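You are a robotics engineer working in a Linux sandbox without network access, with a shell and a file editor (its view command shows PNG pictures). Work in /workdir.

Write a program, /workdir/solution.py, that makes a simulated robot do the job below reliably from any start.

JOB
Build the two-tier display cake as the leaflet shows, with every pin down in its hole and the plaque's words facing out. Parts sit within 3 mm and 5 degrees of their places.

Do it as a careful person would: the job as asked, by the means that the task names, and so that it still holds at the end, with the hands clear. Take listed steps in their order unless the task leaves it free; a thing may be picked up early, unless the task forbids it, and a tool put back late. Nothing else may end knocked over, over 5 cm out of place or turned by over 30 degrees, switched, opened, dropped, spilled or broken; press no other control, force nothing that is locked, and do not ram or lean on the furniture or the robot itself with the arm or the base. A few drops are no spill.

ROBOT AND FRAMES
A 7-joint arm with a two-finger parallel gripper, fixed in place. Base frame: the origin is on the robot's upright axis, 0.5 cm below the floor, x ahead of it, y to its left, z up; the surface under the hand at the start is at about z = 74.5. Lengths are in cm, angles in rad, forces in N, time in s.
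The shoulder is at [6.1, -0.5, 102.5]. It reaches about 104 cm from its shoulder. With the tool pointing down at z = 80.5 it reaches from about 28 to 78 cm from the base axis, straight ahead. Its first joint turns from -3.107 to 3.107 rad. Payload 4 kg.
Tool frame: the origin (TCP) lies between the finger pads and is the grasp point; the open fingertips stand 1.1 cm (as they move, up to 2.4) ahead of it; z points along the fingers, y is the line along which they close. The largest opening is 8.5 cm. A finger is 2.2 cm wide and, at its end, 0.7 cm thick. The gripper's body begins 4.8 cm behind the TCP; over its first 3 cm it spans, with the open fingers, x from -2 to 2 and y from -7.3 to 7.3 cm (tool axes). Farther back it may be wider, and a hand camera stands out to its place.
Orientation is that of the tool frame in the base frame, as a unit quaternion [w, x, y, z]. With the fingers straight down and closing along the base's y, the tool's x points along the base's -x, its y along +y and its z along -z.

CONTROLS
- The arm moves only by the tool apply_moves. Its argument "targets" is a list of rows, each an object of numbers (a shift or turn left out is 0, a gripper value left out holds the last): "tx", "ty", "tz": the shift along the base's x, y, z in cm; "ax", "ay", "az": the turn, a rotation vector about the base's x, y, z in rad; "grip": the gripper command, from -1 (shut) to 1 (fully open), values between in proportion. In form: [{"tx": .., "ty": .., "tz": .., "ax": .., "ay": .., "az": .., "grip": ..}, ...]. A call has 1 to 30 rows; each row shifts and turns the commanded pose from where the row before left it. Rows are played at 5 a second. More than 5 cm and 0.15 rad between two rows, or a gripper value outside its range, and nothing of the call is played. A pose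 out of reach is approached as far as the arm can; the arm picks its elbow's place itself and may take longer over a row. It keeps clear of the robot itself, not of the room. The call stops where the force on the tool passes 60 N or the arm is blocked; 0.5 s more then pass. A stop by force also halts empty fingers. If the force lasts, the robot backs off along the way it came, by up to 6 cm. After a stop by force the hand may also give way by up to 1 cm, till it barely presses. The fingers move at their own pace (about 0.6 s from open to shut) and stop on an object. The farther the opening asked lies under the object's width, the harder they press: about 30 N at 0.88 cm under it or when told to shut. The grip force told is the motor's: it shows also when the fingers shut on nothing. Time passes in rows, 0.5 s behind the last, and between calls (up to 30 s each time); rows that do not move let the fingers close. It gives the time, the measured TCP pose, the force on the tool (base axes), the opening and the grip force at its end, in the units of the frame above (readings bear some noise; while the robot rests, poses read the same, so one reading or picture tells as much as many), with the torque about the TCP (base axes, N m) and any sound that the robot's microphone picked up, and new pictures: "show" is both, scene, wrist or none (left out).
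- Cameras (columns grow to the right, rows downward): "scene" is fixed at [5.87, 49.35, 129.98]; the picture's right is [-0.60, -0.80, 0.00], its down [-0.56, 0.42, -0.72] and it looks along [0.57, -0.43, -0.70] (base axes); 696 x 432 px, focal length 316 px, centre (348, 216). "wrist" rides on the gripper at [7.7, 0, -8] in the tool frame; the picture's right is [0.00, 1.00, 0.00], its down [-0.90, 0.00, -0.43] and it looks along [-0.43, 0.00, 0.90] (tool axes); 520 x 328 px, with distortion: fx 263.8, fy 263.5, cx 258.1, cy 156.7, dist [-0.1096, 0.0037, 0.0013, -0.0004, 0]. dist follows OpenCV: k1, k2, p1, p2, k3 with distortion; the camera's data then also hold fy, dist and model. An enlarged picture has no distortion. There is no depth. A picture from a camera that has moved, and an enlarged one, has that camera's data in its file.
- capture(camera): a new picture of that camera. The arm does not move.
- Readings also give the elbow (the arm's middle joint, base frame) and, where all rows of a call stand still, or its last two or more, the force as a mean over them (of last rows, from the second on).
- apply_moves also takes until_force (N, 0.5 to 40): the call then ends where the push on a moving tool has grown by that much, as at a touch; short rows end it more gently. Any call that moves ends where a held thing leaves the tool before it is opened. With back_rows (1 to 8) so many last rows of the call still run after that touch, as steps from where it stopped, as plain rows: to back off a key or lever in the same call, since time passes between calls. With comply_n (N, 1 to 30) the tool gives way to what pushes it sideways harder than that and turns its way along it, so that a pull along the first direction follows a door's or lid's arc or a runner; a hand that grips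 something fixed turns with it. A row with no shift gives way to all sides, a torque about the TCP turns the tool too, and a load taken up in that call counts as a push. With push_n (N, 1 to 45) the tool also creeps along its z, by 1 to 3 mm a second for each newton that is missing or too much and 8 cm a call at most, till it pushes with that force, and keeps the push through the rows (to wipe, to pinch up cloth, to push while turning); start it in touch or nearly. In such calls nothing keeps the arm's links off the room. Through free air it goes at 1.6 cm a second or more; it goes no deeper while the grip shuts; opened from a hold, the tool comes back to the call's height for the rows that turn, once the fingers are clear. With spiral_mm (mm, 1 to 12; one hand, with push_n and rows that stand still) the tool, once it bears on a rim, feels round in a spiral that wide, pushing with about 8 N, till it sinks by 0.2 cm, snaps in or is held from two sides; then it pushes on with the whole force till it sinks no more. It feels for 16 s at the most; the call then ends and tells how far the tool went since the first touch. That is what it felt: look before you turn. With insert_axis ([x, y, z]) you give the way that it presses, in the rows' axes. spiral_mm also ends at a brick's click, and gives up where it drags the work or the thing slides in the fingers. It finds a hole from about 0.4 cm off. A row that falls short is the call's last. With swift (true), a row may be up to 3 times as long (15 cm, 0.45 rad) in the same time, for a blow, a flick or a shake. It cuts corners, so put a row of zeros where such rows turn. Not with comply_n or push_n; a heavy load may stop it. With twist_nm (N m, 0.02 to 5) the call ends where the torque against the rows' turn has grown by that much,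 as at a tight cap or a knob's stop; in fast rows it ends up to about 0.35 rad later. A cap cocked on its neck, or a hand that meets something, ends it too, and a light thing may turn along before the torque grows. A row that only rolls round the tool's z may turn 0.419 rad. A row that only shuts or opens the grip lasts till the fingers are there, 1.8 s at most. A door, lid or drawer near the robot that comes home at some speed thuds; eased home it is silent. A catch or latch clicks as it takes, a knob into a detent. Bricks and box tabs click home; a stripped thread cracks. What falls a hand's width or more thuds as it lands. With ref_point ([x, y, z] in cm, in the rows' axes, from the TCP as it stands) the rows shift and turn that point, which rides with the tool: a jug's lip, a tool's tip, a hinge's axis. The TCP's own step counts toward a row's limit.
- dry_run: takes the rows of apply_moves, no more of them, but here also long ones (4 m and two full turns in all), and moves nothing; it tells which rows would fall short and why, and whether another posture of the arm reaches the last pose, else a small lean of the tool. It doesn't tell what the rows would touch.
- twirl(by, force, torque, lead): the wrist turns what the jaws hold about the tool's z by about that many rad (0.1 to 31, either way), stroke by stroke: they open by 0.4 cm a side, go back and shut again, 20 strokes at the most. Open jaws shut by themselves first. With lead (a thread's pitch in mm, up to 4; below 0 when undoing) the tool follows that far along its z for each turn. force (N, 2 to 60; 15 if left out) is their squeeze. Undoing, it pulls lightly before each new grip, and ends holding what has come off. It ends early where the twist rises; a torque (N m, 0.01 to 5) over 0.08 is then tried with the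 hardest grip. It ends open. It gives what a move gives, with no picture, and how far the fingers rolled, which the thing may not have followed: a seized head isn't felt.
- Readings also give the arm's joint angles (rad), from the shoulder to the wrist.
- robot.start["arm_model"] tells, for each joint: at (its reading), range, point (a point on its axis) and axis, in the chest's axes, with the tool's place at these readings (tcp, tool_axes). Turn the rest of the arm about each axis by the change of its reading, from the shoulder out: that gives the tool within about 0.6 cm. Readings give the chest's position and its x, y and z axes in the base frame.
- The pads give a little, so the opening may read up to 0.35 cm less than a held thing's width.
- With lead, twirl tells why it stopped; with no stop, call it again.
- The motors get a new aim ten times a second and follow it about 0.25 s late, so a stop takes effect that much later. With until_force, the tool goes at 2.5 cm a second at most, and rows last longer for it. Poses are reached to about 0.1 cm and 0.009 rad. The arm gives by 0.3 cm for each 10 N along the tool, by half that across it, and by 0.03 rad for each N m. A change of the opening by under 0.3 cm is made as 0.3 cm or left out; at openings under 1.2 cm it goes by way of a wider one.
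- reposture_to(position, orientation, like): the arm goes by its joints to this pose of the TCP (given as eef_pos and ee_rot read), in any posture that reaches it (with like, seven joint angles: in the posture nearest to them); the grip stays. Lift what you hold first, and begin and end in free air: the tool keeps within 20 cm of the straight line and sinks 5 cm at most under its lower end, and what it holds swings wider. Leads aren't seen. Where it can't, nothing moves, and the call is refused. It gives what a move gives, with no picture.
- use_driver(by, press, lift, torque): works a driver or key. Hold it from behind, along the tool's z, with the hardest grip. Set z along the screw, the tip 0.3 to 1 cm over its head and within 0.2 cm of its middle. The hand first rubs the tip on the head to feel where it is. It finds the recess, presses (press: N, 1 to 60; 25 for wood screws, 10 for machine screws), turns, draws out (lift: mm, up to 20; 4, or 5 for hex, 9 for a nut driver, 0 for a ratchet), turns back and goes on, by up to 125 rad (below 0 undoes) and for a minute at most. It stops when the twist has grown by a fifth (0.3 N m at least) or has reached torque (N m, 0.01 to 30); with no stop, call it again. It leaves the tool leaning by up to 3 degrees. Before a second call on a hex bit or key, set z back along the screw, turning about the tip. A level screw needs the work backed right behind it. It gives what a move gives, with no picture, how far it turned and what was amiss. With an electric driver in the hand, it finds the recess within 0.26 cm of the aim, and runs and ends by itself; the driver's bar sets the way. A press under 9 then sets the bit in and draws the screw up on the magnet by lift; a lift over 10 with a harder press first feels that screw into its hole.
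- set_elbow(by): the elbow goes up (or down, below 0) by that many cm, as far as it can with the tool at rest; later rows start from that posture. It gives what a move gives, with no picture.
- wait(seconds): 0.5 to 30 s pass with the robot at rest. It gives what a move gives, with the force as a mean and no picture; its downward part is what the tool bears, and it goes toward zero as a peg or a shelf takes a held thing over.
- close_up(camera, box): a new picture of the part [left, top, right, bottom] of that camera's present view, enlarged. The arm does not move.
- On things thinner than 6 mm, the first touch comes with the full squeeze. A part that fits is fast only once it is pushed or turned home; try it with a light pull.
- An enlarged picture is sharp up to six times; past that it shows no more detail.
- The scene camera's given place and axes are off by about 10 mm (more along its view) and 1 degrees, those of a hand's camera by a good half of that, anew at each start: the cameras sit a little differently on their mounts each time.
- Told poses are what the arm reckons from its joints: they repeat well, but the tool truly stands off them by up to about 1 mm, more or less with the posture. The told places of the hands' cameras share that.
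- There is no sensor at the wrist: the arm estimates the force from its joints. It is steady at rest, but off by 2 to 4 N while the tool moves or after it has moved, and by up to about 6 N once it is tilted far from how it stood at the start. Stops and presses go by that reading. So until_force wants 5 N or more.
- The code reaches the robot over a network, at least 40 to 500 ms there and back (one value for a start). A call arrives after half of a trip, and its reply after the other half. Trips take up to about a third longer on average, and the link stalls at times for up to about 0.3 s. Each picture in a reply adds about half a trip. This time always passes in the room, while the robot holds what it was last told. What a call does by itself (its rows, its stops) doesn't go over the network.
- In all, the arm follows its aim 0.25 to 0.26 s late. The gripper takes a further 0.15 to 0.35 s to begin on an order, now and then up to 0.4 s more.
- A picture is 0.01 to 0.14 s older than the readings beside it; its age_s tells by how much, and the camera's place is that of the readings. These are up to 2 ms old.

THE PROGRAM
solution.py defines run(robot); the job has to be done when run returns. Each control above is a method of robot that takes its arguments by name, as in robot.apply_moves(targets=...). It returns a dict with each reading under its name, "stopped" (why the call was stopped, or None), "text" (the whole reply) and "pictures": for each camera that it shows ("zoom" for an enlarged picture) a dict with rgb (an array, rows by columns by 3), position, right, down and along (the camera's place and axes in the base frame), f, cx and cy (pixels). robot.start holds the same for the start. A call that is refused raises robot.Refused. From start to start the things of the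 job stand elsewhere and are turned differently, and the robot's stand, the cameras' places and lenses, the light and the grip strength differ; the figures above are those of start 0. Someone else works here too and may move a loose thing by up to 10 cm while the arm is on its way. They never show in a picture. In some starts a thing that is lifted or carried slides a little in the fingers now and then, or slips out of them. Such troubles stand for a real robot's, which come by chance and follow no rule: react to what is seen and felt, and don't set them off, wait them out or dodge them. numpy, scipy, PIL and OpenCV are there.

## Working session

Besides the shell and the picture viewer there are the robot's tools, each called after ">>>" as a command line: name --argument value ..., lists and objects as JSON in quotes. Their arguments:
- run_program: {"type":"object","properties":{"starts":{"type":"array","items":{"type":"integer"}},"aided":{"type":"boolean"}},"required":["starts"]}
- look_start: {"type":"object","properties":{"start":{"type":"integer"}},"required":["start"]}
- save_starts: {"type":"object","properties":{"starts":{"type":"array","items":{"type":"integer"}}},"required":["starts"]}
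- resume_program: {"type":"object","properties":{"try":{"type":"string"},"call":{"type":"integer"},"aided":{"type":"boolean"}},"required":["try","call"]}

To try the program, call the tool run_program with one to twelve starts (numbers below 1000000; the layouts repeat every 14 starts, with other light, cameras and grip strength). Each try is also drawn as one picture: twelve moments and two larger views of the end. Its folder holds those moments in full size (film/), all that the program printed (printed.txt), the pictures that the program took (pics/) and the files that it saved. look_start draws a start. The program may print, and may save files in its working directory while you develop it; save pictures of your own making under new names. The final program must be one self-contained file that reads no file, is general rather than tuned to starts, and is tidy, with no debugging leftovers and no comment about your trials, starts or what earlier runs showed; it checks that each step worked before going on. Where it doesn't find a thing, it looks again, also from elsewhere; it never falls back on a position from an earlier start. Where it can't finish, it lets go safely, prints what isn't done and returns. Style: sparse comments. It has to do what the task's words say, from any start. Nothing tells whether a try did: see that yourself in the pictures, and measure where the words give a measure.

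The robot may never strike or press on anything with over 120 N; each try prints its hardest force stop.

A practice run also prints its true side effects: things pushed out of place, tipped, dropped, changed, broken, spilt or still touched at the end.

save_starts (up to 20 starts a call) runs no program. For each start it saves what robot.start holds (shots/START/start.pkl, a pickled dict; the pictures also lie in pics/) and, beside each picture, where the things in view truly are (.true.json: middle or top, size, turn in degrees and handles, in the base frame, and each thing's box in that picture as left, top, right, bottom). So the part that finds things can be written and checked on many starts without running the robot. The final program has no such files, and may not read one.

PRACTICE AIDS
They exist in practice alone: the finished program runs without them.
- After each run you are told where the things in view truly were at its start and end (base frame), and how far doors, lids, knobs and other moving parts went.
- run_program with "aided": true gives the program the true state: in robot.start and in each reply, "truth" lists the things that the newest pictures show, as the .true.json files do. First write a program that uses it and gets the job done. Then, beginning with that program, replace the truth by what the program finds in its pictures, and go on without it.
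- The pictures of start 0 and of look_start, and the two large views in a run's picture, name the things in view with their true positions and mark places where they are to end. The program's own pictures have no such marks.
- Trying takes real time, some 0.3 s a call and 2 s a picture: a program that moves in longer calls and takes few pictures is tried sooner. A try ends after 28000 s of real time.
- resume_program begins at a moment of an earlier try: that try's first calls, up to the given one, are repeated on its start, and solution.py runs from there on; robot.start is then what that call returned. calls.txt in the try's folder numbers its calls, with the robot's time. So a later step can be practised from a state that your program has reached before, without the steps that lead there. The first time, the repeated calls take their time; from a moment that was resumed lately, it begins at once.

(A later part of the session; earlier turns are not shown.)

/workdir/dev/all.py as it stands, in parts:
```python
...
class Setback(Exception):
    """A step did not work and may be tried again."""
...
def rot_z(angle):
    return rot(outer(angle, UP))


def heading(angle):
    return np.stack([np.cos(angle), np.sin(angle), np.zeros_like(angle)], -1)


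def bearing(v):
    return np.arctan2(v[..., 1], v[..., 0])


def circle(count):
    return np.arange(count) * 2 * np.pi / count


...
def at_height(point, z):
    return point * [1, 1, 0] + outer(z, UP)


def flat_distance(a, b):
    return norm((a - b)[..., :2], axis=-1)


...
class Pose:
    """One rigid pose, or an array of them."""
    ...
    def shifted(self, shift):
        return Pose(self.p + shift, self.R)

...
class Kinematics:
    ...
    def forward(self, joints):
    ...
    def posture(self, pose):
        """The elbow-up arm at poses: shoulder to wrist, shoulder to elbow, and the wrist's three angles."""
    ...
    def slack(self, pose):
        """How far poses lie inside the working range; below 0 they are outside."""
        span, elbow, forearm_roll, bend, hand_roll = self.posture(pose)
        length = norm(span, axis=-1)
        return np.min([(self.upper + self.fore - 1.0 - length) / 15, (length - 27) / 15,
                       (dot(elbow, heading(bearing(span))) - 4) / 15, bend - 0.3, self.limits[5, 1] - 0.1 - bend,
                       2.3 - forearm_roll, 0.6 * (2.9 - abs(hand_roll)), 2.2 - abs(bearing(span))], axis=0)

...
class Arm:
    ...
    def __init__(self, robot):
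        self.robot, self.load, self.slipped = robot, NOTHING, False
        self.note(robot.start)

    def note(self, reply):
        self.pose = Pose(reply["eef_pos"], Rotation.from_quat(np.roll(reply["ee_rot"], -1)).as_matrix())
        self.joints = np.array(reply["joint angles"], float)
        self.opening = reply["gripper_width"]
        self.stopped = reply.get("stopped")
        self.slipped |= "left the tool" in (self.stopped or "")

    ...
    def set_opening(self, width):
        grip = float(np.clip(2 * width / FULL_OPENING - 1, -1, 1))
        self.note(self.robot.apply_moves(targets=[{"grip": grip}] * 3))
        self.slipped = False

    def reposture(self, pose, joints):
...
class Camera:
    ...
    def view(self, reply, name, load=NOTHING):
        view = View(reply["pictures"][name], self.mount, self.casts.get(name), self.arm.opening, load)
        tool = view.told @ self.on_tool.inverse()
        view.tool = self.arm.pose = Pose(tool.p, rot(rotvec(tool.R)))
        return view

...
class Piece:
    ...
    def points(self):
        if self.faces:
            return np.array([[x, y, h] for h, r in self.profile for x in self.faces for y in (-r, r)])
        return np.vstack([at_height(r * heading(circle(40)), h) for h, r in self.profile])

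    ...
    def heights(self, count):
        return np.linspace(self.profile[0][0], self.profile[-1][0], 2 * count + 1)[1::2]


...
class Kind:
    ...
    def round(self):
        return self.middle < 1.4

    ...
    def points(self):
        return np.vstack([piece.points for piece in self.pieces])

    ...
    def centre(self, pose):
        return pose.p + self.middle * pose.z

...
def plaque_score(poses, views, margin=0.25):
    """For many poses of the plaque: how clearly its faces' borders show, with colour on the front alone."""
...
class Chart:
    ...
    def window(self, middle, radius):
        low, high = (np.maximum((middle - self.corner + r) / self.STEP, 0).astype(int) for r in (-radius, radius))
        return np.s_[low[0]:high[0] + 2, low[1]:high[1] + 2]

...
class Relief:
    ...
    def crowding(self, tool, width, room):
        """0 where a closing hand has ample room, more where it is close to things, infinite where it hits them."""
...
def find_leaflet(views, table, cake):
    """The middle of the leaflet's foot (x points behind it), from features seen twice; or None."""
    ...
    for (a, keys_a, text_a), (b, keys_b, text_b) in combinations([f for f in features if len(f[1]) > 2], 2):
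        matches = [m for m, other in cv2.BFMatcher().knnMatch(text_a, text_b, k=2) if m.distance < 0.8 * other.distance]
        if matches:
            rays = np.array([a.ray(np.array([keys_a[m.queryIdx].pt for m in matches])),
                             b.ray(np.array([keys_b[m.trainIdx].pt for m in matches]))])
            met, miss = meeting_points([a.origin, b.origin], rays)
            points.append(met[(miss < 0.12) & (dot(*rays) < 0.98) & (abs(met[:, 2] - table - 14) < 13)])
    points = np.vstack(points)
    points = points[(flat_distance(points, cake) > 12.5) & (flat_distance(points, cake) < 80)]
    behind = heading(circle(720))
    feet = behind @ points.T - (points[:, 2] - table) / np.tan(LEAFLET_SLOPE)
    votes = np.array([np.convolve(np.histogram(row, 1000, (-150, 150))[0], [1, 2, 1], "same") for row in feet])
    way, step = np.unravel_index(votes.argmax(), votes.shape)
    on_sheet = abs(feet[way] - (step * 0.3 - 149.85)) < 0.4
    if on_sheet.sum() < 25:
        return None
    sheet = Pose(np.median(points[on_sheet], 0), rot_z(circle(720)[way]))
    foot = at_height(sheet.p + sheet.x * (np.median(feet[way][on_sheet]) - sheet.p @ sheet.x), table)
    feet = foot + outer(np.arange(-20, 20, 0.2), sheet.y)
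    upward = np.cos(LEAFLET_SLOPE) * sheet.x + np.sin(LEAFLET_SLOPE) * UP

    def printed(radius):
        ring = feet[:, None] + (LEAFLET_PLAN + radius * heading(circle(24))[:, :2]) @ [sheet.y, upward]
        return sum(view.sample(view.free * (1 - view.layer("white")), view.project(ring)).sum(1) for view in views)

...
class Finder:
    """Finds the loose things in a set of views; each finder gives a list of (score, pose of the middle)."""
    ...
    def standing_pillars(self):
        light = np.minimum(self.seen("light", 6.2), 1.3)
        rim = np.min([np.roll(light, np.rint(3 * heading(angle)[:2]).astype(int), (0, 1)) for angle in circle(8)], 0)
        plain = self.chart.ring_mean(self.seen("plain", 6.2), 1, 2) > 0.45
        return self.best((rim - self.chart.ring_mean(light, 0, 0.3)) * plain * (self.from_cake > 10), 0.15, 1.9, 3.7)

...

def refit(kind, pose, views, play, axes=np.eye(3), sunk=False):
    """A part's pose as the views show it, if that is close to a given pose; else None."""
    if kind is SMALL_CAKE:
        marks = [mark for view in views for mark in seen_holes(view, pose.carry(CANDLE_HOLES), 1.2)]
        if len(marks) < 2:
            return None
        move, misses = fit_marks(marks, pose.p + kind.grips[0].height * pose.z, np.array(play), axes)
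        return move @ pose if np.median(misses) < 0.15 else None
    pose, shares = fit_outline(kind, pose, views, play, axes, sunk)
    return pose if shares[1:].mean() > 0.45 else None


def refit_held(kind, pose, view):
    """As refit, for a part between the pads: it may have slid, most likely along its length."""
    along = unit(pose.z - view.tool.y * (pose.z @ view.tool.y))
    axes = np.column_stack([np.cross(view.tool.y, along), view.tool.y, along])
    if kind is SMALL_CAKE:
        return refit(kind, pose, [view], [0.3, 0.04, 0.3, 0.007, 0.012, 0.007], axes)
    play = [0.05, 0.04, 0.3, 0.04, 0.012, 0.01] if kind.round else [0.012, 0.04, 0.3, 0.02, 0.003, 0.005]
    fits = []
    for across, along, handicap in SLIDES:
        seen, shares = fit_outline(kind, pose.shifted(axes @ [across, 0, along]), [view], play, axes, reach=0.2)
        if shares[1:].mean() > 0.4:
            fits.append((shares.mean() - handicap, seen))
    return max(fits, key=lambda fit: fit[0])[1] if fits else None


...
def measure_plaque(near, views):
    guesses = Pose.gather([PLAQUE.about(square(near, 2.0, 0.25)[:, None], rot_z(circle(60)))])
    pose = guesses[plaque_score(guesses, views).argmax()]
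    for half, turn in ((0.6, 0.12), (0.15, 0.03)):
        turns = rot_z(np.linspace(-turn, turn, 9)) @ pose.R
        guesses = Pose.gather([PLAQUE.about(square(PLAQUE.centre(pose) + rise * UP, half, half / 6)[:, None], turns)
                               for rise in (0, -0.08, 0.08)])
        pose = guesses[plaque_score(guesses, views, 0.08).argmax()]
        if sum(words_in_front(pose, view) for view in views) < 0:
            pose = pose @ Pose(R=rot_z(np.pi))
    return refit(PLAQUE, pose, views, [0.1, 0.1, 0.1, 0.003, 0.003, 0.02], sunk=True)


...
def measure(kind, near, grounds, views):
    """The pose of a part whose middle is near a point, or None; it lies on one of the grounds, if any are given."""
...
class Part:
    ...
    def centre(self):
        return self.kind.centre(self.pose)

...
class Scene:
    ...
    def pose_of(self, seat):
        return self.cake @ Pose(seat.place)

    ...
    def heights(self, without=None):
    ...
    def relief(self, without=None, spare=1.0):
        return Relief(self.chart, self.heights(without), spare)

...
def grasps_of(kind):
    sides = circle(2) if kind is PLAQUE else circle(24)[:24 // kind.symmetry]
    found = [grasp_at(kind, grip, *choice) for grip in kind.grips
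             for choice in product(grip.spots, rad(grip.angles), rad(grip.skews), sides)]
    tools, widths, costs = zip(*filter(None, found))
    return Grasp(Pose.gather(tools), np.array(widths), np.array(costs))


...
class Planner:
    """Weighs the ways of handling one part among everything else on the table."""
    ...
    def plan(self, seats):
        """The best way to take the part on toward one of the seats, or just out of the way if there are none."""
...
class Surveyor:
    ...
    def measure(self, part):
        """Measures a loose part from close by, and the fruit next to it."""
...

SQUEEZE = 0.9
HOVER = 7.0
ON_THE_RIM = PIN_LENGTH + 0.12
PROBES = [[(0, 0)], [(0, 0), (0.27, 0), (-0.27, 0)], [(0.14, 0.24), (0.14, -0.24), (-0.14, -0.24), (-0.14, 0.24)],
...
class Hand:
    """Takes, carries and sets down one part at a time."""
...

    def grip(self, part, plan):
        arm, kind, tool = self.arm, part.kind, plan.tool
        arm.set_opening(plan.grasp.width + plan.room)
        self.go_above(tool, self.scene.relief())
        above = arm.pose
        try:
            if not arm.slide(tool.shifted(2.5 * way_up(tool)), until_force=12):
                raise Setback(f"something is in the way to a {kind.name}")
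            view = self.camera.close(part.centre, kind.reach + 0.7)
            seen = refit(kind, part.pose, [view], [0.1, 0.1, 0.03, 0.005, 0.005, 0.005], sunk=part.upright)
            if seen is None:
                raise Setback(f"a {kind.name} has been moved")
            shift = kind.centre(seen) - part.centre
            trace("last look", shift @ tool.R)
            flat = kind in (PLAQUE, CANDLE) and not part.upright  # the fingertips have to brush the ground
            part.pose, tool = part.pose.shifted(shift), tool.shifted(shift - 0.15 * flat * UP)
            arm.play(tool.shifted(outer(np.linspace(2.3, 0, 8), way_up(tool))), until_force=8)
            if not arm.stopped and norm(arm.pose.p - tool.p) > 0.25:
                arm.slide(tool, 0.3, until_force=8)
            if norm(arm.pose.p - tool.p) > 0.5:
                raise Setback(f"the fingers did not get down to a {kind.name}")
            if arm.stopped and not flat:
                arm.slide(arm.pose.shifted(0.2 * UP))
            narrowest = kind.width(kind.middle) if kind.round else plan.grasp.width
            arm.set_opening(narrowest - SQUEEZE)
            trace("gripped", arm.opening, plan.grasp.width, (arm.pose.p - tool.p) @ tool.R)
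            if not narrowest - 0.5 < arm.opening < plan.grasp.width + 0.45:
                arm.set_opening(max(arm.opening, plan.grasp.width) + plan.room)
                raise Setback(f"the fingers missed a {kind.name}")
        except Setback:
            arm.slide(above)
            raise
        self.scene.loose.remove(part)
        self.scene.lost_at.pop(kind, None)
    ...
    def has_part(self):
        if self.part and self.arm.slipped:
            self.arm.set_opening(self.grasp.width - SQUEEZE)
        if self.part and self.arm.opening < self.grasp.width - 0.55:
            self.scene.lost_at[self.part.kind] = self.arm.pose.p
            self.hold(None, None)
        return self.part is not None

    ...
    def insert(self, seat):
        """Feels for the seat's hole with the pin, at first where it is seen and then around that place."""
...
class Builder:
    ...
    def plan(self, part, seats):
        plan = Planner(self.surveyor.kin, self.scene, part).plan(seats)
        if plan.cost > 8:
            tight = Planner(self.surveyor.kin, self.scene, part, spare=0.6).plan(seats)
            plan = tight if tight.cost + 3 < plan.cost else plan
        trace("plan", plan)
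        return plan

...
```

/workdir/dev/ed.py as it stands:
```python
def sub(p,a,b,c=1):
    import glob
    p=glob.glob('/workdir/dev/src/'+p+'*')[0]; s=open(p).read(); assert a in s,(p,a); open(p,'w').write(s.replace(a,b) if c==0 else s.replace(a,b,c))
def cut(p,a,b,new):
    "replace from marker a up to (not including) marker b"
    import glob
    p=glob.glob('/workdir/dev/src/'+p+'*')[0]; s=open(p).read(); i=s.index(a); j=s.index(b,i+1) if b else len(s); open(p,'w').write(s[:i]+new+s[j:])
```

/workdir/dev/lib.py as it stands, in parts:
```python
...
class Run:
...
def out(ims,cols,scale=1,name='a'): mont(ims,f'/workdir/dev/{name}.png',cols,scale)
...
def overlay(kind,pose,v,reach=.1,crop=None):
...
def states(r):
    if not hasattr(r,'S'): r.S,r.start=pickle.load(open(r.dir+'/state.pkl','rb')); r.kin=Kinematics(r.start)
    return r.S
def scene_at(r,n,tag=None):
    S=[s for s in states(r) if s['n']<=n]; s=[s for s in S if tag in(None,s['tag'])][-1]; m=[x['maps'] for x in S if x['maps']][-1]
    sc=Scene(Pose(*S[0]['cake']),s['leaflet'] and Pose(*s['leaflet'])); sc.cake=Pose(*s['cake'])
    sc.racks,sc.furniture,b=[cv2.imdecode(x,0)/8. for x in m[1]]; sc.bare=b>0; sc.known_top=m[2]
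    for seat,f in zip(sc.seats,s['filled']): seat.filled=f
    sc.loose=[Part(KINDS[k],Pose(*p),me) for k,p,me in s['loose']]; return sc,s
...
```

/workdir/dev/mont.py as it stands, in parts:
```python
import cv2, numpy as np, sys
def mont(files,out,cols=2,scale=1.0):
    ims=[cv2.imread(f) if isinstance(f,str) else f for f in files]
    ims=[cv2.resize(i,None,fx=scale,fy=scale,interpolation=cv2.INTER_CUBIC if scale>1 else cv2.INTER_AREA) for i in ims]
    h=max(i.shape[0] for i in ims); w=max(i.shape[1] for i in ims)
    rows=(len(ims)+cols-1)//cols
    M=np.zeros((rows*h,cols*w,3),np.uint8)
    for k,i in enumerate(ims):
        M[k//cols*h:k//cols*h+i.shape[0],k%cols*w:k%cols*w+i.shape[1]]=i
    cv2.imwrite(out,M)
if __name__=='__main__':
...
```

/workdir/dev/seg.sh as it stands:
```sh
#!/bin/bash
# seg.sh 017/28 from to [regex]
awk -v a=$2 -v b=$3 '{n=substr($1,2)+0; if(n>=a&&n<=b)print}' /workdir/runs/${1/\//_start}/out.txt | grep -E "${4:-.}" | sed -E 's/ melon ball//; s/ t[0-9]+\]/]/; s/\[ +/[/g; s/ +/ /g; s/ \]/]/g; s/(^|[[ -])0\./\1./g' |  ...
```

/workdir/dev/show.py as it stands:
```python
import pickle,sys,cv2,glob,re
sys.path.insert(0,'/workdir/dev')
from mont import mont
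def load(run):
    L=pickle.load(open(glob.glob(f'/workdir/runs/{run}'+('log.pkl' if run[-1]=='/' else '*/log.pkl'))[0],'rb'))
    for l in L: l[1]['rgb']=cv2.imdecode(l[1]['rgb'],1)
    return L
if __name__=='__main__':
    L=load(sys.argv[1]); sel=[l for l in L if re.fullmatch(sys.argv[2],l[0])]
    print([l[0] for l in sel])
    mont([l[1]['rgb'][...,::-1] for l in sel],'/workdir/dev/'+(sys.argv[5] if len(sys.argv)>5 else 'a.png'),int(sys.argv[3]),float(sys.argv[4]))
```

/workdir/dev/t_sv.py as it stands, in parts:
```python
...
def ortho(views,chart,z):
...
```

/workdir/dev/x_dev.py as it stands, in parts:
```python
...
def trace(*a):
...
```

>>> resume_program --try "024_start50" --call 645

```text
start 50: the program ran to its end; ended at 1469 s after 23 calls; force stops 0; side effects: cake top broken; picture: runs/027_start50/film.png
truly, at the start (base frame, cm): large display cake middle [47.6, 39.8, 78.0], turned -38.0 degrees; wax strawberry middle [11.4, 64.6, 75.5], turned 74.0 degrees; green melon ball middle [39.7, 67.8, 75.2], turned -25.0 degrees; orange melon ball middle [21.8, 39.6, 75.2], turned -140.0 degrees; wax strawberry middle [29.1, 68.6, 75.4], turned 80.0 degrees; green melon ball middle [22.8, 75.4, 75.1], turned 114.0 degrees; orange melon ball middle [9.3, 62.0, 75.9], turned -75.0 degrees; wax strawberry middle [25.4, 28.6, 75.5], turned -121.0 degrees; green melon ball middle [43.3, 25.4, 75.9], turned -65.0 degrees; orange melon ball middle [7.4, 48.7, 75.2], turned -78.0 degrees; cake pillar middle [58.9, 20.3, 77.3], turned -143.0 degrees; cake pillar middle [41.2, 15.0, 77.3], turned -94.0 degrees; cake pillar middle [54.3, 23.8, 77.3], turned 179.0 degrees; small display cake middle [71.5, 30.5, 79.1], turned -28.0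 degrees; birthday candle middle [64.3, 0.0, 78.6], turned 138.0 degrees; birthday candle middle [53.8, 15.7, 78.6], turned 138.0 degrees
truly, at the end (base frame, cm): large display cake middle [47.6, 39.8, 78.0], turned -38.0 degrees; wax strawberry middle [43.3, 34.3, 82.8], turned -95.0 degrees; green melon ball middle [48.0, 32.7, 82.5], turned -91.0 degrees; orange melon ball middle [40.7, 38.4, 82.5], turned 37.0 degrees; wax strawberry middle [44.9, 46.4, 82.8], turned -16.0 degrees; green melon ball middle [53.6, 43.7, 82.5], turned 133.0 degrees; orange melon ball middle [52.4, 34.6, 82.5], turned 24.0 degrees; wax strawberry middle [54.7, 38.9, 82.8], turned -134.0 degrees; green melon ball middle [41.3, 43.2, 82.5], turned 112.0 degrees; orange melon ball middle [49.8, 46.6, 82.5], turned 52.0 degrees; cake pillar middle [49.0, 36.5, 83.6], turned 135.0 degrees; cake pillar middle [49.8, 42.7, 83.6], turned -161.0 degrees; cake pillar middle [44.1, 40.3, 83.6], turned -129.0 degrees; small display cake middle [-507.4, -580.7, -5995.9], turned -28.0 degrees; birthday candle middle [64.3, 0.0, 78.6], turned 138.0 degrees; birthday candle middle [53.8, 15.7, 78.6], turned 138.0 degrees
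3.5:3.52/0.1 3.4:3.44/0.8 3.3:3.44/21.1 3.2:3.44/17.4 3.1:3.44/16.6 3.0:3.44/25.6 2.95:3.44/25.5 2.9:3.44/26.1 2.85:3.44/34.3 2.8:2.68/0.1 crash shut 34.3
```

>>> resume_program --try "024_start49" --call 537

```text
start 49: the program ran to its end; ended at 1340 s after 33 calls; force stops 0; side effects: none; picture: runs/028_start49/film.png
truly, at the start (base frame, cm): large display cake middle [47.2, 55.4, 76.9], turned -131.0 degrees; wax strawberry middle [22.4, 52.9, 74.4], turned -141.0 degrees; green melon ball middle [9.0, 58.4, 75.0], turned 17.0 degrees; orange melon ball middle [36.3, 45.3, 74.1], turned -35.0 degrees; wax strawberry middle [40.9, 39.5, 74.3], turned -139.0 degrees; green melon ball middle [24.6, 81.6, 74.8], turned -130.0 degrees; orange melon ball middle [19.7, 49.6, 74.1], turned -126.0 degrees; wax strawberry middle [13.4, 83.0, 74.3], turned -98.0 degrees; green melon ball middle [13.4, 72.7, 74.0], turned 105.0 degrees; orange melon ball middle [31.0, 78.9, 74.0], turned 167.0 degrees; cake pillar middle [64.4, 9.8, 76.2], turned -94.0 degrees; cake pillar middle [38.9, 29.0, 76.2], turned -80.0 degrees; cake pillar middle [71.9, 16.8, 76.2], turned 120.0 degrees; small display cake middle [67.5, 41.2, 78.0], turned -9.0 degrees; birthday candle middle [61.1, 18.6, 77.5], turned 140.0 degrees; birthday candle middle [50.0, 34.0, 77.5], turned 140.0 degrees
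truly, at the end (base frame, cm): large display cake middle [47.2, 55.4, 76.9], turned -131.0 degrees; wax strawberry middle [41.9, 60.1, 81.7], turned -7.0 degrees; green melon ball middle [40.1, 55.6, 81.4], turned -28.0 degrees; orange melon ball middle [46.2, 62.4, 81.4], turned 150.0 degrees; wax strawberry middle [54.0, 57.6, 81.7], turned 94.0 degrees; green melon ball middle [50.6, 49.1, 81.4], turned -29.0 degrees; orange melon ball middle [41.7, 51.0, 81.4], turned 158.0 degrees; wax strawberry middle [45.9, 48.5, 81.7], turned -99.0 degrees; green melon ball middle [50.9, 61.5, 81.4], turned -160.0 degrees; orange melon ball middle [53.9, 52.8, 81.4], turned -118.0 degrees; cake pillar middle [49.9, 53.0, 82.5], turned -61.0 degrees; cake pillar middle [43.8, 54.3, 82.5], turned -1.0 degrees; cake pillar middle [47.9, 58.9, 82.5], turned -177.0 degrees; small display cake middle [67.6, 41.2, 78.0], turned -9.0 degrees; birthday candle middle [61.1, 18.6, 77.5], turned 140.0 degrees; birthday candle middle [50.0, 34.0, 77.5], turned 140.0 degrees
3.5:3.56/1.9 3.4:3.56/1.8 3.3:3.56/3.9 3.2:3.56/5.2 3.1:3.56/19.5 3.0:3.56/19.5 2.95:3.56/19.6 2.9:3.56/19.7 2.85:3.56/19.4 2.8:3.56/20.0 2.7:3.56/16.2 2.6:3.56/17.7 2.3:3.56/19.6 1.5:3.56/20.1 0:3.56/19.8 shut 14.6
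```

```bash
cd /workdir
cd dev; python3 - <<'EOF'
from ed import *
sub('20_','self.opening = reply["gripper_width"]','self.opening, self.grip_force = reply["gripper_width"], reply["grasp_force"]')
sub('20_','self.robot, self.load, self.slipped = robot, NOTHING, False','self.robot, self.load, self.slipped, self.asked = robot, NOTHING, False, FULL_OPENING')
sub('20_','''* 3))
        self.slipped = False''','''* 3))
        self.slipped, self.asked = False, width''')
sub('90_','''            arm.set_opening(narrowest - SQUEEZE)
            trace("gripped", arm.opening, plan.grasp.width,''','''            self.squeeze(kind, narrowest)
            trace("gripped", arm.opening, plan.grasp.width, arm.grip_force,''')
sub('90_','''    def grip(self, part, plan):''','''    def squeeze(self, kind, width):
        """Closes the fingers on a part; on the small cake, which a full grip can crush, no harder than needed."""
        for under in (0.3, 0.42, 0.54, 0.66) if kind is SMALL_CAKE else ():
            self.arm.set_opening(width - under)
            trace("squeeze", under, self.arm.opening, self.arm.grip_force)
            if self.arm.grip_force > FIRM_GRIP:
                return
            self.arm.set_opening(width + 0.4)
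        self.arm.set_opening(width - SQUEEZE)

    def grip(self, part, plan):''')
sub('90_','SQUEEZE = 0.9\n','SQUEEZE = 0.9\nFIRM_GRIP = 18.5  # N\n')
sub('90_','''            self.arm.set_opening(self.grasp.width - SQUEEZE)
        if self.part and self.arm.opening < self.grasp.width - 0.55:''','''            self.arm.set_opening(self.arm.asked)
        if self.part and (self.arm.opening < self.grasp.width - 0.55 or self.arm.grip_force < 1.5):''')
sub('90_','''            if seen is None:
                raise Setback(f"a {kind.name} has been moved")''','''            if seen is None or norm(kind.centre(seen) - part.centre) > 0.55:
                raise Setback(f"a {kind.name} has been moved")''')
sub('74_','''axes=np.eye(3), sunk=False):''','''axes=np.eye(3), sunk=False, fewest_holes=3):''')
sub('74_','if len(marks) < 2:','if len(marks) < fewest_holes:')
sub('74_','0.007, 0.012, 0.007], axes)','0.007, 0.012, 0.007], axes, fewest_holes=2)')
EOF
cd ..; cat > /tmp/t.py <<'EOF'
import sys; sys.path.insert(0,'/workdir/dev')
from t_sv import *
r=Run('024_start54'); sc,s=scene_at(r,62,'plan'); part=[p for p in sc.loose if p.kind is PLAQUE][0]
g=grasps_of(PLAQUE); final=np.flatnonzero((abs(g.tool.y[:, 2]) < 0.2) & (g.tool.z[:, 2] < -0.45))
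for sp in(1,.6):
    P=Planner(r.kin,sc,part,sp); seat=sc.pose_of(sc.seats[0]); T=seat@g.tool[final]
    cr=P.relief.crowding(T,7.2,.8); sl=np.array([r.kin.slack(T.shifted(h*UP)) for h in(0,7.5,12.5)]); gam=np.degrees(np.arctan2(-g.tool.x[final,2],-g.tool.z[final,2]))
    print(sp,sorted(set(gam[cr<9].round())),sorted(set(gam[sl.min(0)>-.02].round())))
    k=np.flatnonzero(cr<9); k=k[np.argsort(-sl.min(0)[k])[:3]]
    for j in k: print(gam[j],sl[:,j],[np.round(x,2) for x in r.kin.posture(T[j].shifted(12.5*UP))])
ims=[overlay(PLAQUE,Pose(*[x for x in states(r) if x['n']==81][0]['part'][0][1]),r.view(i)) for i in(33,34,35)]
out(ims,3,.8)
EOF
python3 /tmp/t.py
```

```text
1 [] [np.float64(-39.0), np.float64(-38.0), np.float64(-36.0), np.float64(-34.0), np.float64(-33.0), np.float64(-32.0), np.float64(-30.0), np.float64(-29.0), np.float64(-27.0), np.float64(-26.0), np.float64(-24.0), np.float64(-22.0), np.float64(-21.0), np.float64(-20.0), np.float64(-18.0), np.float64(-17.0), np.float64(-16.0), np.float64(-15.0), np.float64(-14.0), np.float64(-12.0), np.float64(-10.0), np.float64(-9.0), np.float64(-7.0), np.float64(-6.0), np.float64(-4.0), np.float64(-3.0), np.float64(-2.0), np.float64(-0.0), np.float64(2.0), np.float64(3.0), np.float64(4.0), np.float64(6.0), np.float64(7.0), np.float64(9.0), np.float64(10.0), np.float64(12.0), np.float64(14.0), np.float64(15.0), np.float64(16.0), np.float64(17.0), np.float64(18.0), np.float64(20.0), np.float64(21.0), np.float64(22.0), np.float64(24.0), np.float64(25.0), np.float64(26.0), np.float64(27.0), np.float64(29.0), np.float64(30.0), np.float64(32.0), np.float64(33.0), np.float64(34.0), np.float64(35.0), np.float64(36.0), np.float64(38.0), np.float64(39.0), np.float64(40.0)]
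0.6 [] [np.float64(-39.0), np.float64(-38.0), np.float64(-36.0), np.float64(-34.0), np.float64(-33.0), np.float64(-32.0), np.float64(-30.0), np.float64(-29.0), np.float64(-27.0), np.float64(-26.0), np.float64(-24.0), np.float64(-22.0), np.float64(-21.0), np.float64(-20.0), np.float64(-18.0), np.float64(-17.0), np.float64(-16.0), np.float64(-15.0), np.float64(-14.0), np.float64(-12.0), np.float64(-10.0), np.float64(-9.0), np.float64(-7.0), np.float64(-6.0), np.float64(-4.0), np.float64(-3.0), np.float64(-2.0), np.float64(-0.0), np.float64(2.0), np.float64(3.0), np.float64(4.0), np.float64(6.0), np.float64(7.0), np.float64(9.0), np.float64(10.0), np.float64(12.0), np.float64(14.0), np.float64(15.0), np.float64(16.0), np.float64(17.0), np.float64(18.0), np.float64(20.0), np.float64(21.0), np.float64(22.0), np.float64(24.0), np.float64(25.0), np.float64(26.0), np.float64(27.0), np.float64(29.0), np.float64(30.0), np.float64(32.0), np.float64(33.0), np.float64(34.0), np.float64(35.0), np.float64(36.0), np.float64(38.0), np.float64(39.0), np.float64(40.0)]
```

View /workdir/dev/a.png

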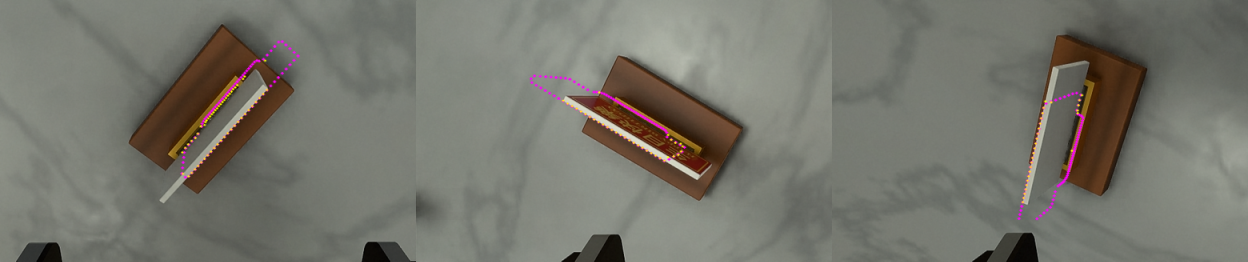

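```bash
cd /workdir && cat > /tmp/t.py <<'EOF'
import sys; sys.path.insert(0,'/workdir/dev')
from t_sv import *
r=Run('024_start54'); sc,s=scene_at(r,62,'plan'); print(sc.pose_of(sc.seats[0]).p,[(p.kind.name,p.centre) for p in sc.loose if flat_distance(p.centre,sc.cake.p)<22 or p.kind is PILLAR])
views=[r.view(i) for i in range(2,24)]; F=Finder(views,sc.chart,sc.cake.p,sc.leaflet); print([(round(float(s),2),q.p) for s,q in F.standing_pillars()])
im=ortho(views,sc.chart,sc.table+6.2); h=np.clip((sc.heights()-sc.table)*25,0,255).astype(np.uint8); w=sc.chart.window(sc.cake.p-[8,0,0],24)
out([im[w][::-1,::-1].copy(),cv2.cvtColor(h[w][::-1,::-1].copy(),cv2.COLOR_GRAY2BGR)],2,2)
EOF
python3 /tmp/t.py; cat dev/t_pil.py
```

```text
[34.   35.78 75.8 ] [('pillar', array([42.36, 23.29, 77.3 ])), ('green melon ball', array([28.86, 40.79, 74.95])), ('pillar', array([54.61, 24.79, 77.3 ])), ('orange melon ball', array([36.86, 55.04, 74.95])), ('pillar', array([41.76,  6.29, 76.9 ]))]
[(0.73, array([42.36, 23.29, 77.3 ])), (0.58, array([54.61, 24.79, 77.3 ]))]
from lib import *
import re
kn=sys.argv[2]; k=KINDS[kn]; TN={'pillar':'cake pillar','candle':'birthday candle'}[kn]; rows=[]
for d in sorted(glob.glob('/workdir/runs/'+sys.argv[1])):
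    if not os.path.exists(d+"/state.pkl"): continue
    r=Run(os.path.basename(d))
    S=states(r)
    for j,s in enumerate(S):
        if s['tag']=='measured' and s['part'][0][0]==kn:
            p=Pose(*s['part'][0][1])
            if p.z[2]<.9: continue
            i=s['pic']; idx=[i]
            while r.L[idx[-1]-1][0]==r.L[i][0] and len(idx)<4: idx.append(idx[-1]-1)
            V=[r.view(x) for x in idx]
            T=[t for v in V for t in (v.truth or []) if TN in t['name'] and 'centre' in t]
            prev=[Pose(*q) for n,q,m in S[j-1]['loose'] if n==kn] or [p]; near=k.centre(min(prev,key=lambda q:norm(q.p-p.p)))
            t=T and np.array(min(T,key=lambda t:norm(t['centre']-k.centre(p)))['centre'])
            q=measure(k,near,r.table,V)
            if not len(t) or flat_distance(t,p.p)>1.5: t=p.p*np.nan
            e=[(t-k.centre(x))[:2] if x else np.array([9,9]) for x in (p,q)]; rows.append(np.r_[e[0],e[1],k.centre(p)[2]-near[2],flat_distance(p.p,near)])
            if q is None or norm(q.p-p.p)>.12 or norm(e[1])>.25: print(os.path.basename(d),s['n'],idx,'old',e[0],p.p[2]-r.table,'new',e[1],q and q.p[2]-r.table,'near',(t-near)[:2])
rows=np.array(rows); print(len(rows),np.nanmedian(abs(rows),0))
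```

View /workdir/dev/a.png

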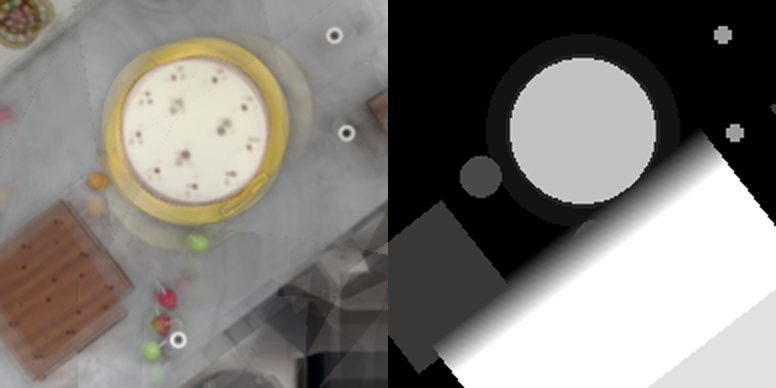

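```bash
cd /workdir/dev; python3 - <<'EOF'
from ed import *
sub('72_','''    points = points[(flat_distance(points, cake) > 12.5) & (flat_distance(points, cake) < 80)]
    behind = heading(circle(720))''','''    points = points[(abs(flat_distance(points, cake) - 46) < 33.5) & (norm(points[:, :2], axis=1) > norm(cake[:2]) - 15)]
    angles = bearing(cake) + rad(np.arange(-80, 80, 0.5))
    behind = heading(angles)''')
sub('72_','rot_z(circle(720)[way])','rot_z(angles[way])')
sub('74_','''        pose = guesses[plaque_score(guesses, views, 0.08).argmax()]
        if sum(''','''        pose = guesses[plaque_score(guesses, views, 0.08).argmax()]
        guesses = pose.shifted(outer(np.arange(-3, 3, 0.04), pose.y))
        pose = guesses[plaque_score(guesses, views, 0.08).argmax()]
        if sum(''')
sub('74_','for half, turn in ((0.6, 0.12), (0.15, 0.03)):','for half, turn in ((0.6, 0.12), (0.3, 0.06), (0.15, 0.03)):')
EOF
cd ..; cat > dev/t_lf.py <<'EOF'
from t_sv import *
for d in sorted(glob.glob('/workdir/runs/'+sys.argv[1])):
    if not os.path.exists(d+"/state.pkl"): continue
    r=Run(os.path.basename(d)); S=states(r); sc,_=scene_at(r,S[0]['n']); o=[]
    views=[r.view(i) for i in range(S[0]['pic']) if 'sweep' in r.L[i][0] or 'look_around' in r.L[i][0] or 'listcomp' in r.L[i][0] and 'wide' in r.L[i][0]][-22:]
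    lf=find_leaflet(views,sc.table,sc.cake.p)
    for s in S:
        if s['tag']=='measured' and s['part'][0][0]=='plaque':
            p=Pose(*s['part'][0][1])
            if p.z[2]<.9: continue
            V=[r.view(i) for i in range(s['pic']-2,s['pic']+1)]
            for off in([0,0,0],[.6,-.5,0],[-.4,.9,0]):
                q=measure(PLAQUE,at_height(p.p+off,sc.table+3.9),set(),V); o.append(q and round(float(norm(q.p-p.p)+9*(q.x@p.x<0)),2))
    print(d[-11:],lf and (lf.p-sc.leaflet.p)[:2],o)
EOF
python3 dev/t_lf.py '02[234]*' | paste - -
```

```text
022_start29 [-0.02 -0.04] [0.01, 0.01, 0.01]	022_start35 [-0.05  0.05] [0.0, 0.0, 0.0]
022_start37 [-0.   -0.08] [0.0, 0.0, 0.0]	022_start39 [-0. -0.] [0.02, 0.02, 0.02]
022_start40 [-0.06  0.1 ] [0.01, 0.01, 0.01]	022_start41 [-0.03 -0.16] [0.01, 0.0, 0.0]
022_start42 [0.02 0.05] [0.0, 0.0, 0.0]	022_start44 [0.03 0.05] [0.0, 0.0, 0.0]
023_start37 [-0.01 -0.07] [0.0, 0.0, 0.0]	023_start44 [-0.01 -0.01] [0.0, 0.0, 0.0, 0.01, 0.0, 0.01]
023_start45 [-0.03  0.11] [0.0, 0.0, 0.0, 0.0, 0.0, 0.0]	023_start46 [-0.1   0.02] [0.0, 0.0, 0.0]
023_start47 [-0.05  0.  ] [0.0, 0.0, 0.0, 0.0, 0.0, 0.0]	023_start48 [-0.02  0.05] [0.0, 0.0, 0.0]
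024_start49 [-0.03  0.03] [0.05, 0.05, 0.05]	024_start50 [0.01 0.04] [0.0, 0.0, 0.0]
024_start52 [-0.    0.06] [0.0, 0.0, 0.0]	024_start54 [18.91 26.07] [0.0, 0.0, 0.0, 1.74, 1.75, 1.75]
024_start56 [-0.05  0.03] [0.0, 0.0, 0.0]	024_start58 [ 0.07 -0.09] [0.0, 0.0, 0.0]
024_start59 [0.   0.04] [0.0, 0.0, 0.0]	024_start60 [ 0.14 -0.05] [0.0, 0.0, 0.0]
```

```bash
cd /workdir; W=130 dev/seg.sh 024/50 286 312 'plan|SHORT|felt|elbow|repos'; echo; W=150 dev/seg.sh 024/56 205 575 'plan|gripped|in hand|STOP|SETB|measured|SOUND' | grep -v 'SETBACK the arm' | sed 's/; the commanded pose is now the measured one//'; grep -l SHORT runs/024*/out.txt
```

```text
[288 p94] plan cost 8.12 lean 9 gamma -142 skew 14 gc 1.08 room 1.3 HOP [-2.31 57.87 75.34] tilt 85.0
[297 p96] SHORT m can: row 27 (row 27: the arm would meet the robot's body; short by 2.9 cm and .087 rad)
[300 p96] felt [-.02 -.06 -.11] True F[-1.1 -.5 1.8]
[305 p97] set_elbow [.56 .67 -.39 .86 .08 1.46 -.53]
[310 p99] set_elbow [.12 .28 -.37 1.63 -.38 1.04 2.2]

[213 p74] measured strawberry [42.1 66.46 74.26] tilt 111.4 <true [.11 . -.05] tilt 110> 3
[213 p74] plan cost 5.80 lean 29 gamma -82 skew 0 gc .33 room 1.3 HOP [28.13 69.17 74.34] tilt 87.0
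[219 p75] gripped 2.52 2.7 [.05 .08 -.06]
[221 p76] in hand strawberry [42.04 66.5 78.3] tilt 111.4 <true [.06 -.03 -.1] tilt 110> [. .02 -.] [.02 .18 .16]
[222 p76] STOP stopped in row 21: the held thing left the tool [34.6, 67.0, 80.01] F[-.3 -1.2 .3]
[275 p101] measured strawberry [27.58 59.59 74.27] tilt 112.8 <true [.07 .08 .04] tilt 111> 3
[275 p101] plan cost 6.18 lean 1 gamma -112 skew 0 gc .33 room 1.3 HOP [29.38 50.22 74.34] tilt 87.0
[281 p102] gripped 2.6 2.7 [.04 .01 .01]
[283 p103] in hand strawberry [27.55 59.53 78.16] tilt 112.8 <true [.11 .04 -.05] tilt 111> [. .01 -.01] [-.2 .2 .51]
[295 p106] measured strawberry [27.44 50.85 74.28] tilt 110.9 <true [.08 .01 -.07] tilt 110> 3
[295 p106] plan cost 3.22 lean 61 gamma 50 skew 0 gc .60 room 1.3 seat [-3.55 6.15 .]
[302 p107] gripped 2.48 2.7 [.04 -. -.01]
[304 p108] in hand strawberry [27.5 50.74 78.26] tilt 110.4 <true [.03 .11 -.05] tilt 110> [.05 .02 .03] [-.48 .02 .56]
[307 p110] in hand strawberry [56.55 17.05 89.11] tilt .4 <true [.05 -.15 -.06] tilt 0> [.01 .02 .04] [-.52 .12 .6]
[319 p114] measured green [32.48 44.19 74.34] tilt 113.2 <true [.14 .07 .05] tilt 111> 3
[319 p114] plan cost 5.67 lean 20 gamma -97 skew -28 gc .82 room 1.3 HOP [27.01 49.82 73.77] tilt 60.0
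[325 p115] gripped 2.64 2.7 [-.01 -.02 -.]
[327 p116] in hand green [32.59 44.23 78.3] tilt 112.9 <true [.14 .12 -.02] tilt 111> [-. .02 .03] [.15 .08 -.87]
[339 p119] measured green [28. 49.93 74.31] tilt 62.2 <true [.09 .08 -.06] tilt 61> 3
[339 p119] plan cost .69 lean 12 gamma 50 skew 0 gc .21 room 1.3 seat [1.23 -6.99 .]
[345 p120] gripped 2.56 2.7 [.01 .04 -.01]
[347 p121] in hand green [28.07 50.04 78.3] tilt 62.1 <true [.01 .06 -.04] tilt 61> [-.03 .01 .] [-.22 .04 .26]
[350 p123] in hand green [49.94 29.34 89.04] tilt .2 <true [-.03 .06 -.09] tilt 1> [-.03 .02 .01] [-.15 .01 .18]
[362 p127] measured green [48.11 39.72 74.34] tilt 145.1 <true [.17 -.03 .01] tilt 144> 3
[362 p127] plan cost 8.69 lean 9 gamma -142 skew 0 gc .83 room 1.3 HOP [29.11 49.24 74.85] tilt 111.0
[368 p128] gripped 2.6 2.7 [-.02 -.01 -.07]
[370 p129] in hand green [48.13 39.71 78.26] tilt 145.0 <true [.15 -.02 -.01] tilt 144> [-.02 .02 .01] [.28 . -.22]
[382 p132] measured green [28.23 50.15 74.24] tilt 113.1 <true [.21 -.04 .04] tilt 111> 3
[382 p132] plan cost 4.22 lean 30 gamma 83 skew 0 gc .33 room 1.3 HOP [29.03 49.28 73.77] tilt 60.0
[389 p133] gripped 2.56 2.7 [.07 .03 .02]
[391 p134] in hand green [28.28 50.06 78.21] tilt 112.9 <true [.15 .04 .08] tilt 111> [.08 .02 .04] [.03 .03 -.25]
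[402 p137] measured green [28.15 49.68 74.31] tilt 62.1 <true [.22 .04 -.06] tilt 61> 3
[402 p137] plan cost .64 lean 17 gamma 45 skew 0 gc .21 room 1.3 seat [5.44 4.56 .]
[408 p138] gripped 2.56 2.7 [.04 .06 .05]
[410 p139] in hand green [28.15 49.66 78.27] tilt 61.8 <true [.12 -.04 -.01] tilt 61> [.03 .02 .06] [.34 .04 -.33]
[413 p141] in hand green [47.64 17.08 89.8] tilt .6 <true [.07 -.18 -.05] tilt 2> [-.48 .01 -.45] [-.17 .04 .17]
[418 p141] SETBACK a green cannot be seated as it is held
[475 p166] measured green [27.89 49.12 74.32] tilt 62.6 <true [.14 .02 -.06] tilt 61> 3
[475 p166] plan cost .76 lean 23 gamma 40 skew 0 gc .21 room 1.3 seat [5.44 4.56 .]
[481 p167] gripped 2.56 2.7 [.06 -.01 .04]
[483 p168] in hand green [27.83 49.09 78.23] tilt 62.3 <true [.2 .04 .02] tilt 61> [.01 .03 .06] [-.04 .03 .03]
[486 p170] in hand green [47.44 17.1 88.97] tilt .5 <true [.06 -.1 -.12] tilt 1> [.02 .02 .06] [-.28 .11 .24]
[498 p174] measured green [66.54 45.85 74.29] tilt 113.6 <true [.22 -.09 .09] tilt 111> 3
[498 p174] plan cost 6.00 lean 21 gamma -97 skew 28 gc .82 room 1.3 HOP [24.91 65.86 73.77] tilt 60.0
[504 p175] gripped 2.64 2.7 [-.03 .05 .01]
[506 p176] in hand green [66.58 45.87 78.31] tilt 113.2 <true [.09 -.1 .08] tilt 111> [-.03 .01 .03] [-.22 .09 1.31]
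[507 p176] STOP stopped in row 28: the held thing left the tool [32.76, 63.84, 82.89] F[-1.9 .4 2.5]
[561 p201] measured green [38.29 59.77 74.32] tilt 85.6 <true [.2 -.01 .02] tilt 85> 3
[561 p201] plan cost 4.59 lean 3 gamma 83 skew 0 gc .33 room 1.3 HOP [30.16 59.36 73.77] tilt 60.0
[568 p202] gripped 2.6 2.7 [.05 .07 .07]
[570 p203] in hand green [38.19 59.8 78.36] tilt 85.2 <true [.19 -.04 -.01] tilt 85> [.04 .02 .03] [.04 -.07 -.28]
[571 p203] STOP stopped in row 17: the held thing left the tool [33.18, 59.19, 81.17] F[.7 -.8 .8]
runs/024_start50/out.txt
runs/024_start60/out.txt
```

```bash
cd /workdir; grep -B3 -A2 SHORT runs/024_start60/out.txt | cut -c1-170; W=130 dev/seg.sh 024/50 345 375 'plan|SHORT|felt|elbow|repos'; cat > /tmp/t.py <<'EOF'
import sys; sys.path.insert(0,'/workdir/dev')
from lib import *
for n,at in(('024_start50',(296,297)),('023_start37',(876,)),('023_start44',(838,)),('023_start48',(681,878,983))):
    r=Run(n)
    for s in states(r):
        if s['n'] in at and s['tag'] in('SETBACK','in hand'):
            q=s['arm'][1]; t,P,A=r.kin.forward(q); print(n,s['n'],q,'elbow',P[3],'wrist',P[5],'tcp',t.p)
EOF
python3 /tmp/t.py
```

```text
[2 p1 t8] reposture_to [ 1.41  0.57  0.05  0.92 -0.03  1.65  0.02]
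[15 p7 t24] set_elbow [-0.86  0.38  0.4   1.41 -0.15  1.38  0.13]
[46 p22 t69] set_elbow [-0.97  0.21  0.79  2.24  0.88  0.73 -2.05]
[62 p29 t102] SHORT arm can: row 9 (row 9: the arm would meet the robot's body; short by 1.8 cm and 0.035 rad)
[63 p29 t103] set_elbow [ 1.92  0.76 -1.44  1.37  0.75  1.62 -0.64]
[64 p29 t105] SHORT arm can: row 1 (row 1: the arm would meet the robot's body; short by 2.2 cm and 0.07 rad)
[65 p29 t106] set_elbow [ 1.93  0.76 -1.44  1.38  0.76  1.62 -0.64]
[66 p29 t107] SHORT arm can: row 1 (row 1: the arm would meet the robot's body; short by 3.0 cm and 0.0 rad)
[66 p29 t107] REFUSED reposture_to it found no way there; nothing moved
[67 p29 t108] SHORT arm can: row 1 (row 1: the arm would meet the robot's body; short by 0.9 cm and 0.105 rad)
[68 p29 t109] set_elbow [ 1.93  0.76 -1.45  1.36  0.76  1.63 -0.6 ]
[68 p29 t109] REFUSED reposture_to it found no way there; nothing moved
[69 p29 t110] SHORT arm can: row 1 (row 1: the arm would meet the robot's body; short by 0.9 cm and 0.052 rad)
[70 p29 t111] set_elbow [ 1.93  0.76 -1.46  1.34  0.76  1.66 -0.54]
[70 p29 t111] REFUSED reposture_to it found no way there; nothing moved
[71 p29 t112] SHORT arm can: row 1 (row 1: the arm would meet the robot's body; short by 1.5 cm and 0.07 rad)
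[72 p29 t113] set_elbow [ 1.94  0.76 -1.46  1.33  0.76  1.67 -0.52]
[73 p29 t114] set_elbow [ 1.94  0.76 -1.46  1.33  0.76  1.67 -0.52]
[74 p29 t115] SHORT arm can: row 1 (row 1: the arm would meet the robot's body; short by 2.8 cm and 0.0 rad)
[74 p29 t115] REFUSED reposture_to it found no way there; nothing moved
[75 p29 t116] SHORT arm can: row 1 (row 1: the arm would meet the robot's body; short by 0.8 cm and 0.122 rad)
[76 p29 t117] set_elbow [ 1.94  0.76 -1.46  1.33  0.76  1.67 -0.52]
[76 p29 t117] REFUSED reposture_to it found no way there; nothing moved
[77 p29 t118] SHORT arm can: row 1 (row 1: the arm would meet the robot's body; short by 1.8 cm and 0.122 rad)
[78 p29 t119] set_elbow [ 1.94  0.76 -1.46  1.33  0.76  1.67 -0.52]
[78 p29 t119] REFUSED reposture_to it found no way there; nothing moved
[79 p29 t120] SHORT arm can: row 1 (row 1: the arm would meet the robot's body; short by 1.9 cm and 0.07 rad)
[80 p29 t121] set_elbow [ 1.94  0.76 -1.46  1.33  0.76  1.67 -0.52]
[81 p29 t122] set_elbow [ 1.94  0.76 -1.46  1.33  0.76  1.67 -0.52]
--
[89 p31 t147] set_elbow [-2.15  0.27 -0.76  1.71  0.32  0.83 -0.27]
[100 p36 t167] set_elbow [-2.75  0.31 -0.38  1.78  0.38  0.35 -0.34]
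[102 p36 t174] reposture_to [-2.91  0.57  0.    0.92  0.    1.65  0.  ]
[108 p37 t202] SHORT arm can: row 2 (row 2: the arm would meet the robot's body; short by 0.9 cm and 0.017 rad)
[109 p37 t232] set_elbow [ 1.91  0.83 -1.56  1.77  1.49  1.   -1.1 ]
[113 p38 t249] set_elbow [ 0.33  0.37 -0.01  1.4   0.    1.38  0.  ]
[354 p119] set_elbow [.44 .56 -.2 1.78 .14 .83 1.2]
[358 p121] plan cost 8.71 lean 9 gamma -142 skew 14 gc 1.08 room 1.3 HOP [35.86 59.49 75.34] tilt 85.0
[369 p123] felt [.02 .01 -.21] True F[2.3 -1.7 -2.7]
024_start50 296 [ 0.91  0.66  0.63  1.95 -0.83  0.75 -1.77] elbow [ 22.54  20.24 135.46] wrist [ 43.    19.37 111.6 ] tcp [42.95 24.59 81.09]
024_start50 297 [ 1.91  1.06 -0.39  1.22  1.16  1.6  -2.44] elbow [ -5.65  34.7  123.22] wrist [-24.29  52.17 104.88] tcp [ 0.44 57.   86.9 ]
023_start37 876 [ 1.28  0.16 -0.47  2.26 -0.17  0.77 -1.47] elbow [  8.39   5.95 144.08] wrist [  2.42  26.37 120.93] tcp [-3.22 24.66 90.54]
023_start44 838 [ 1.51  0.23 -0.29  2.2  -0.01  0.81  1.07] elbow [  7.12   9.38 143.48] wrist [  0.31  29.18 120.02] tcp [-1.41 26.13 89.27]
023_start48 681 [ 0.99  0.59 -1.34  2.18  0.47  0.83 -0.32] elbow [ 19.38  18.52 137.83] wrist [ -4.75  27.74 119.9 ] tcp [-10.77  23.96  89.77]
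023_start48 878 [ 1.09  0.42 -0.92  2.16  0.14  0.76  0.76] elbow [ 14.5   14.48 141.06] wrist [ -1.14  30.25 118.8 ] tcp [-7.33 26.16 88.76]
```

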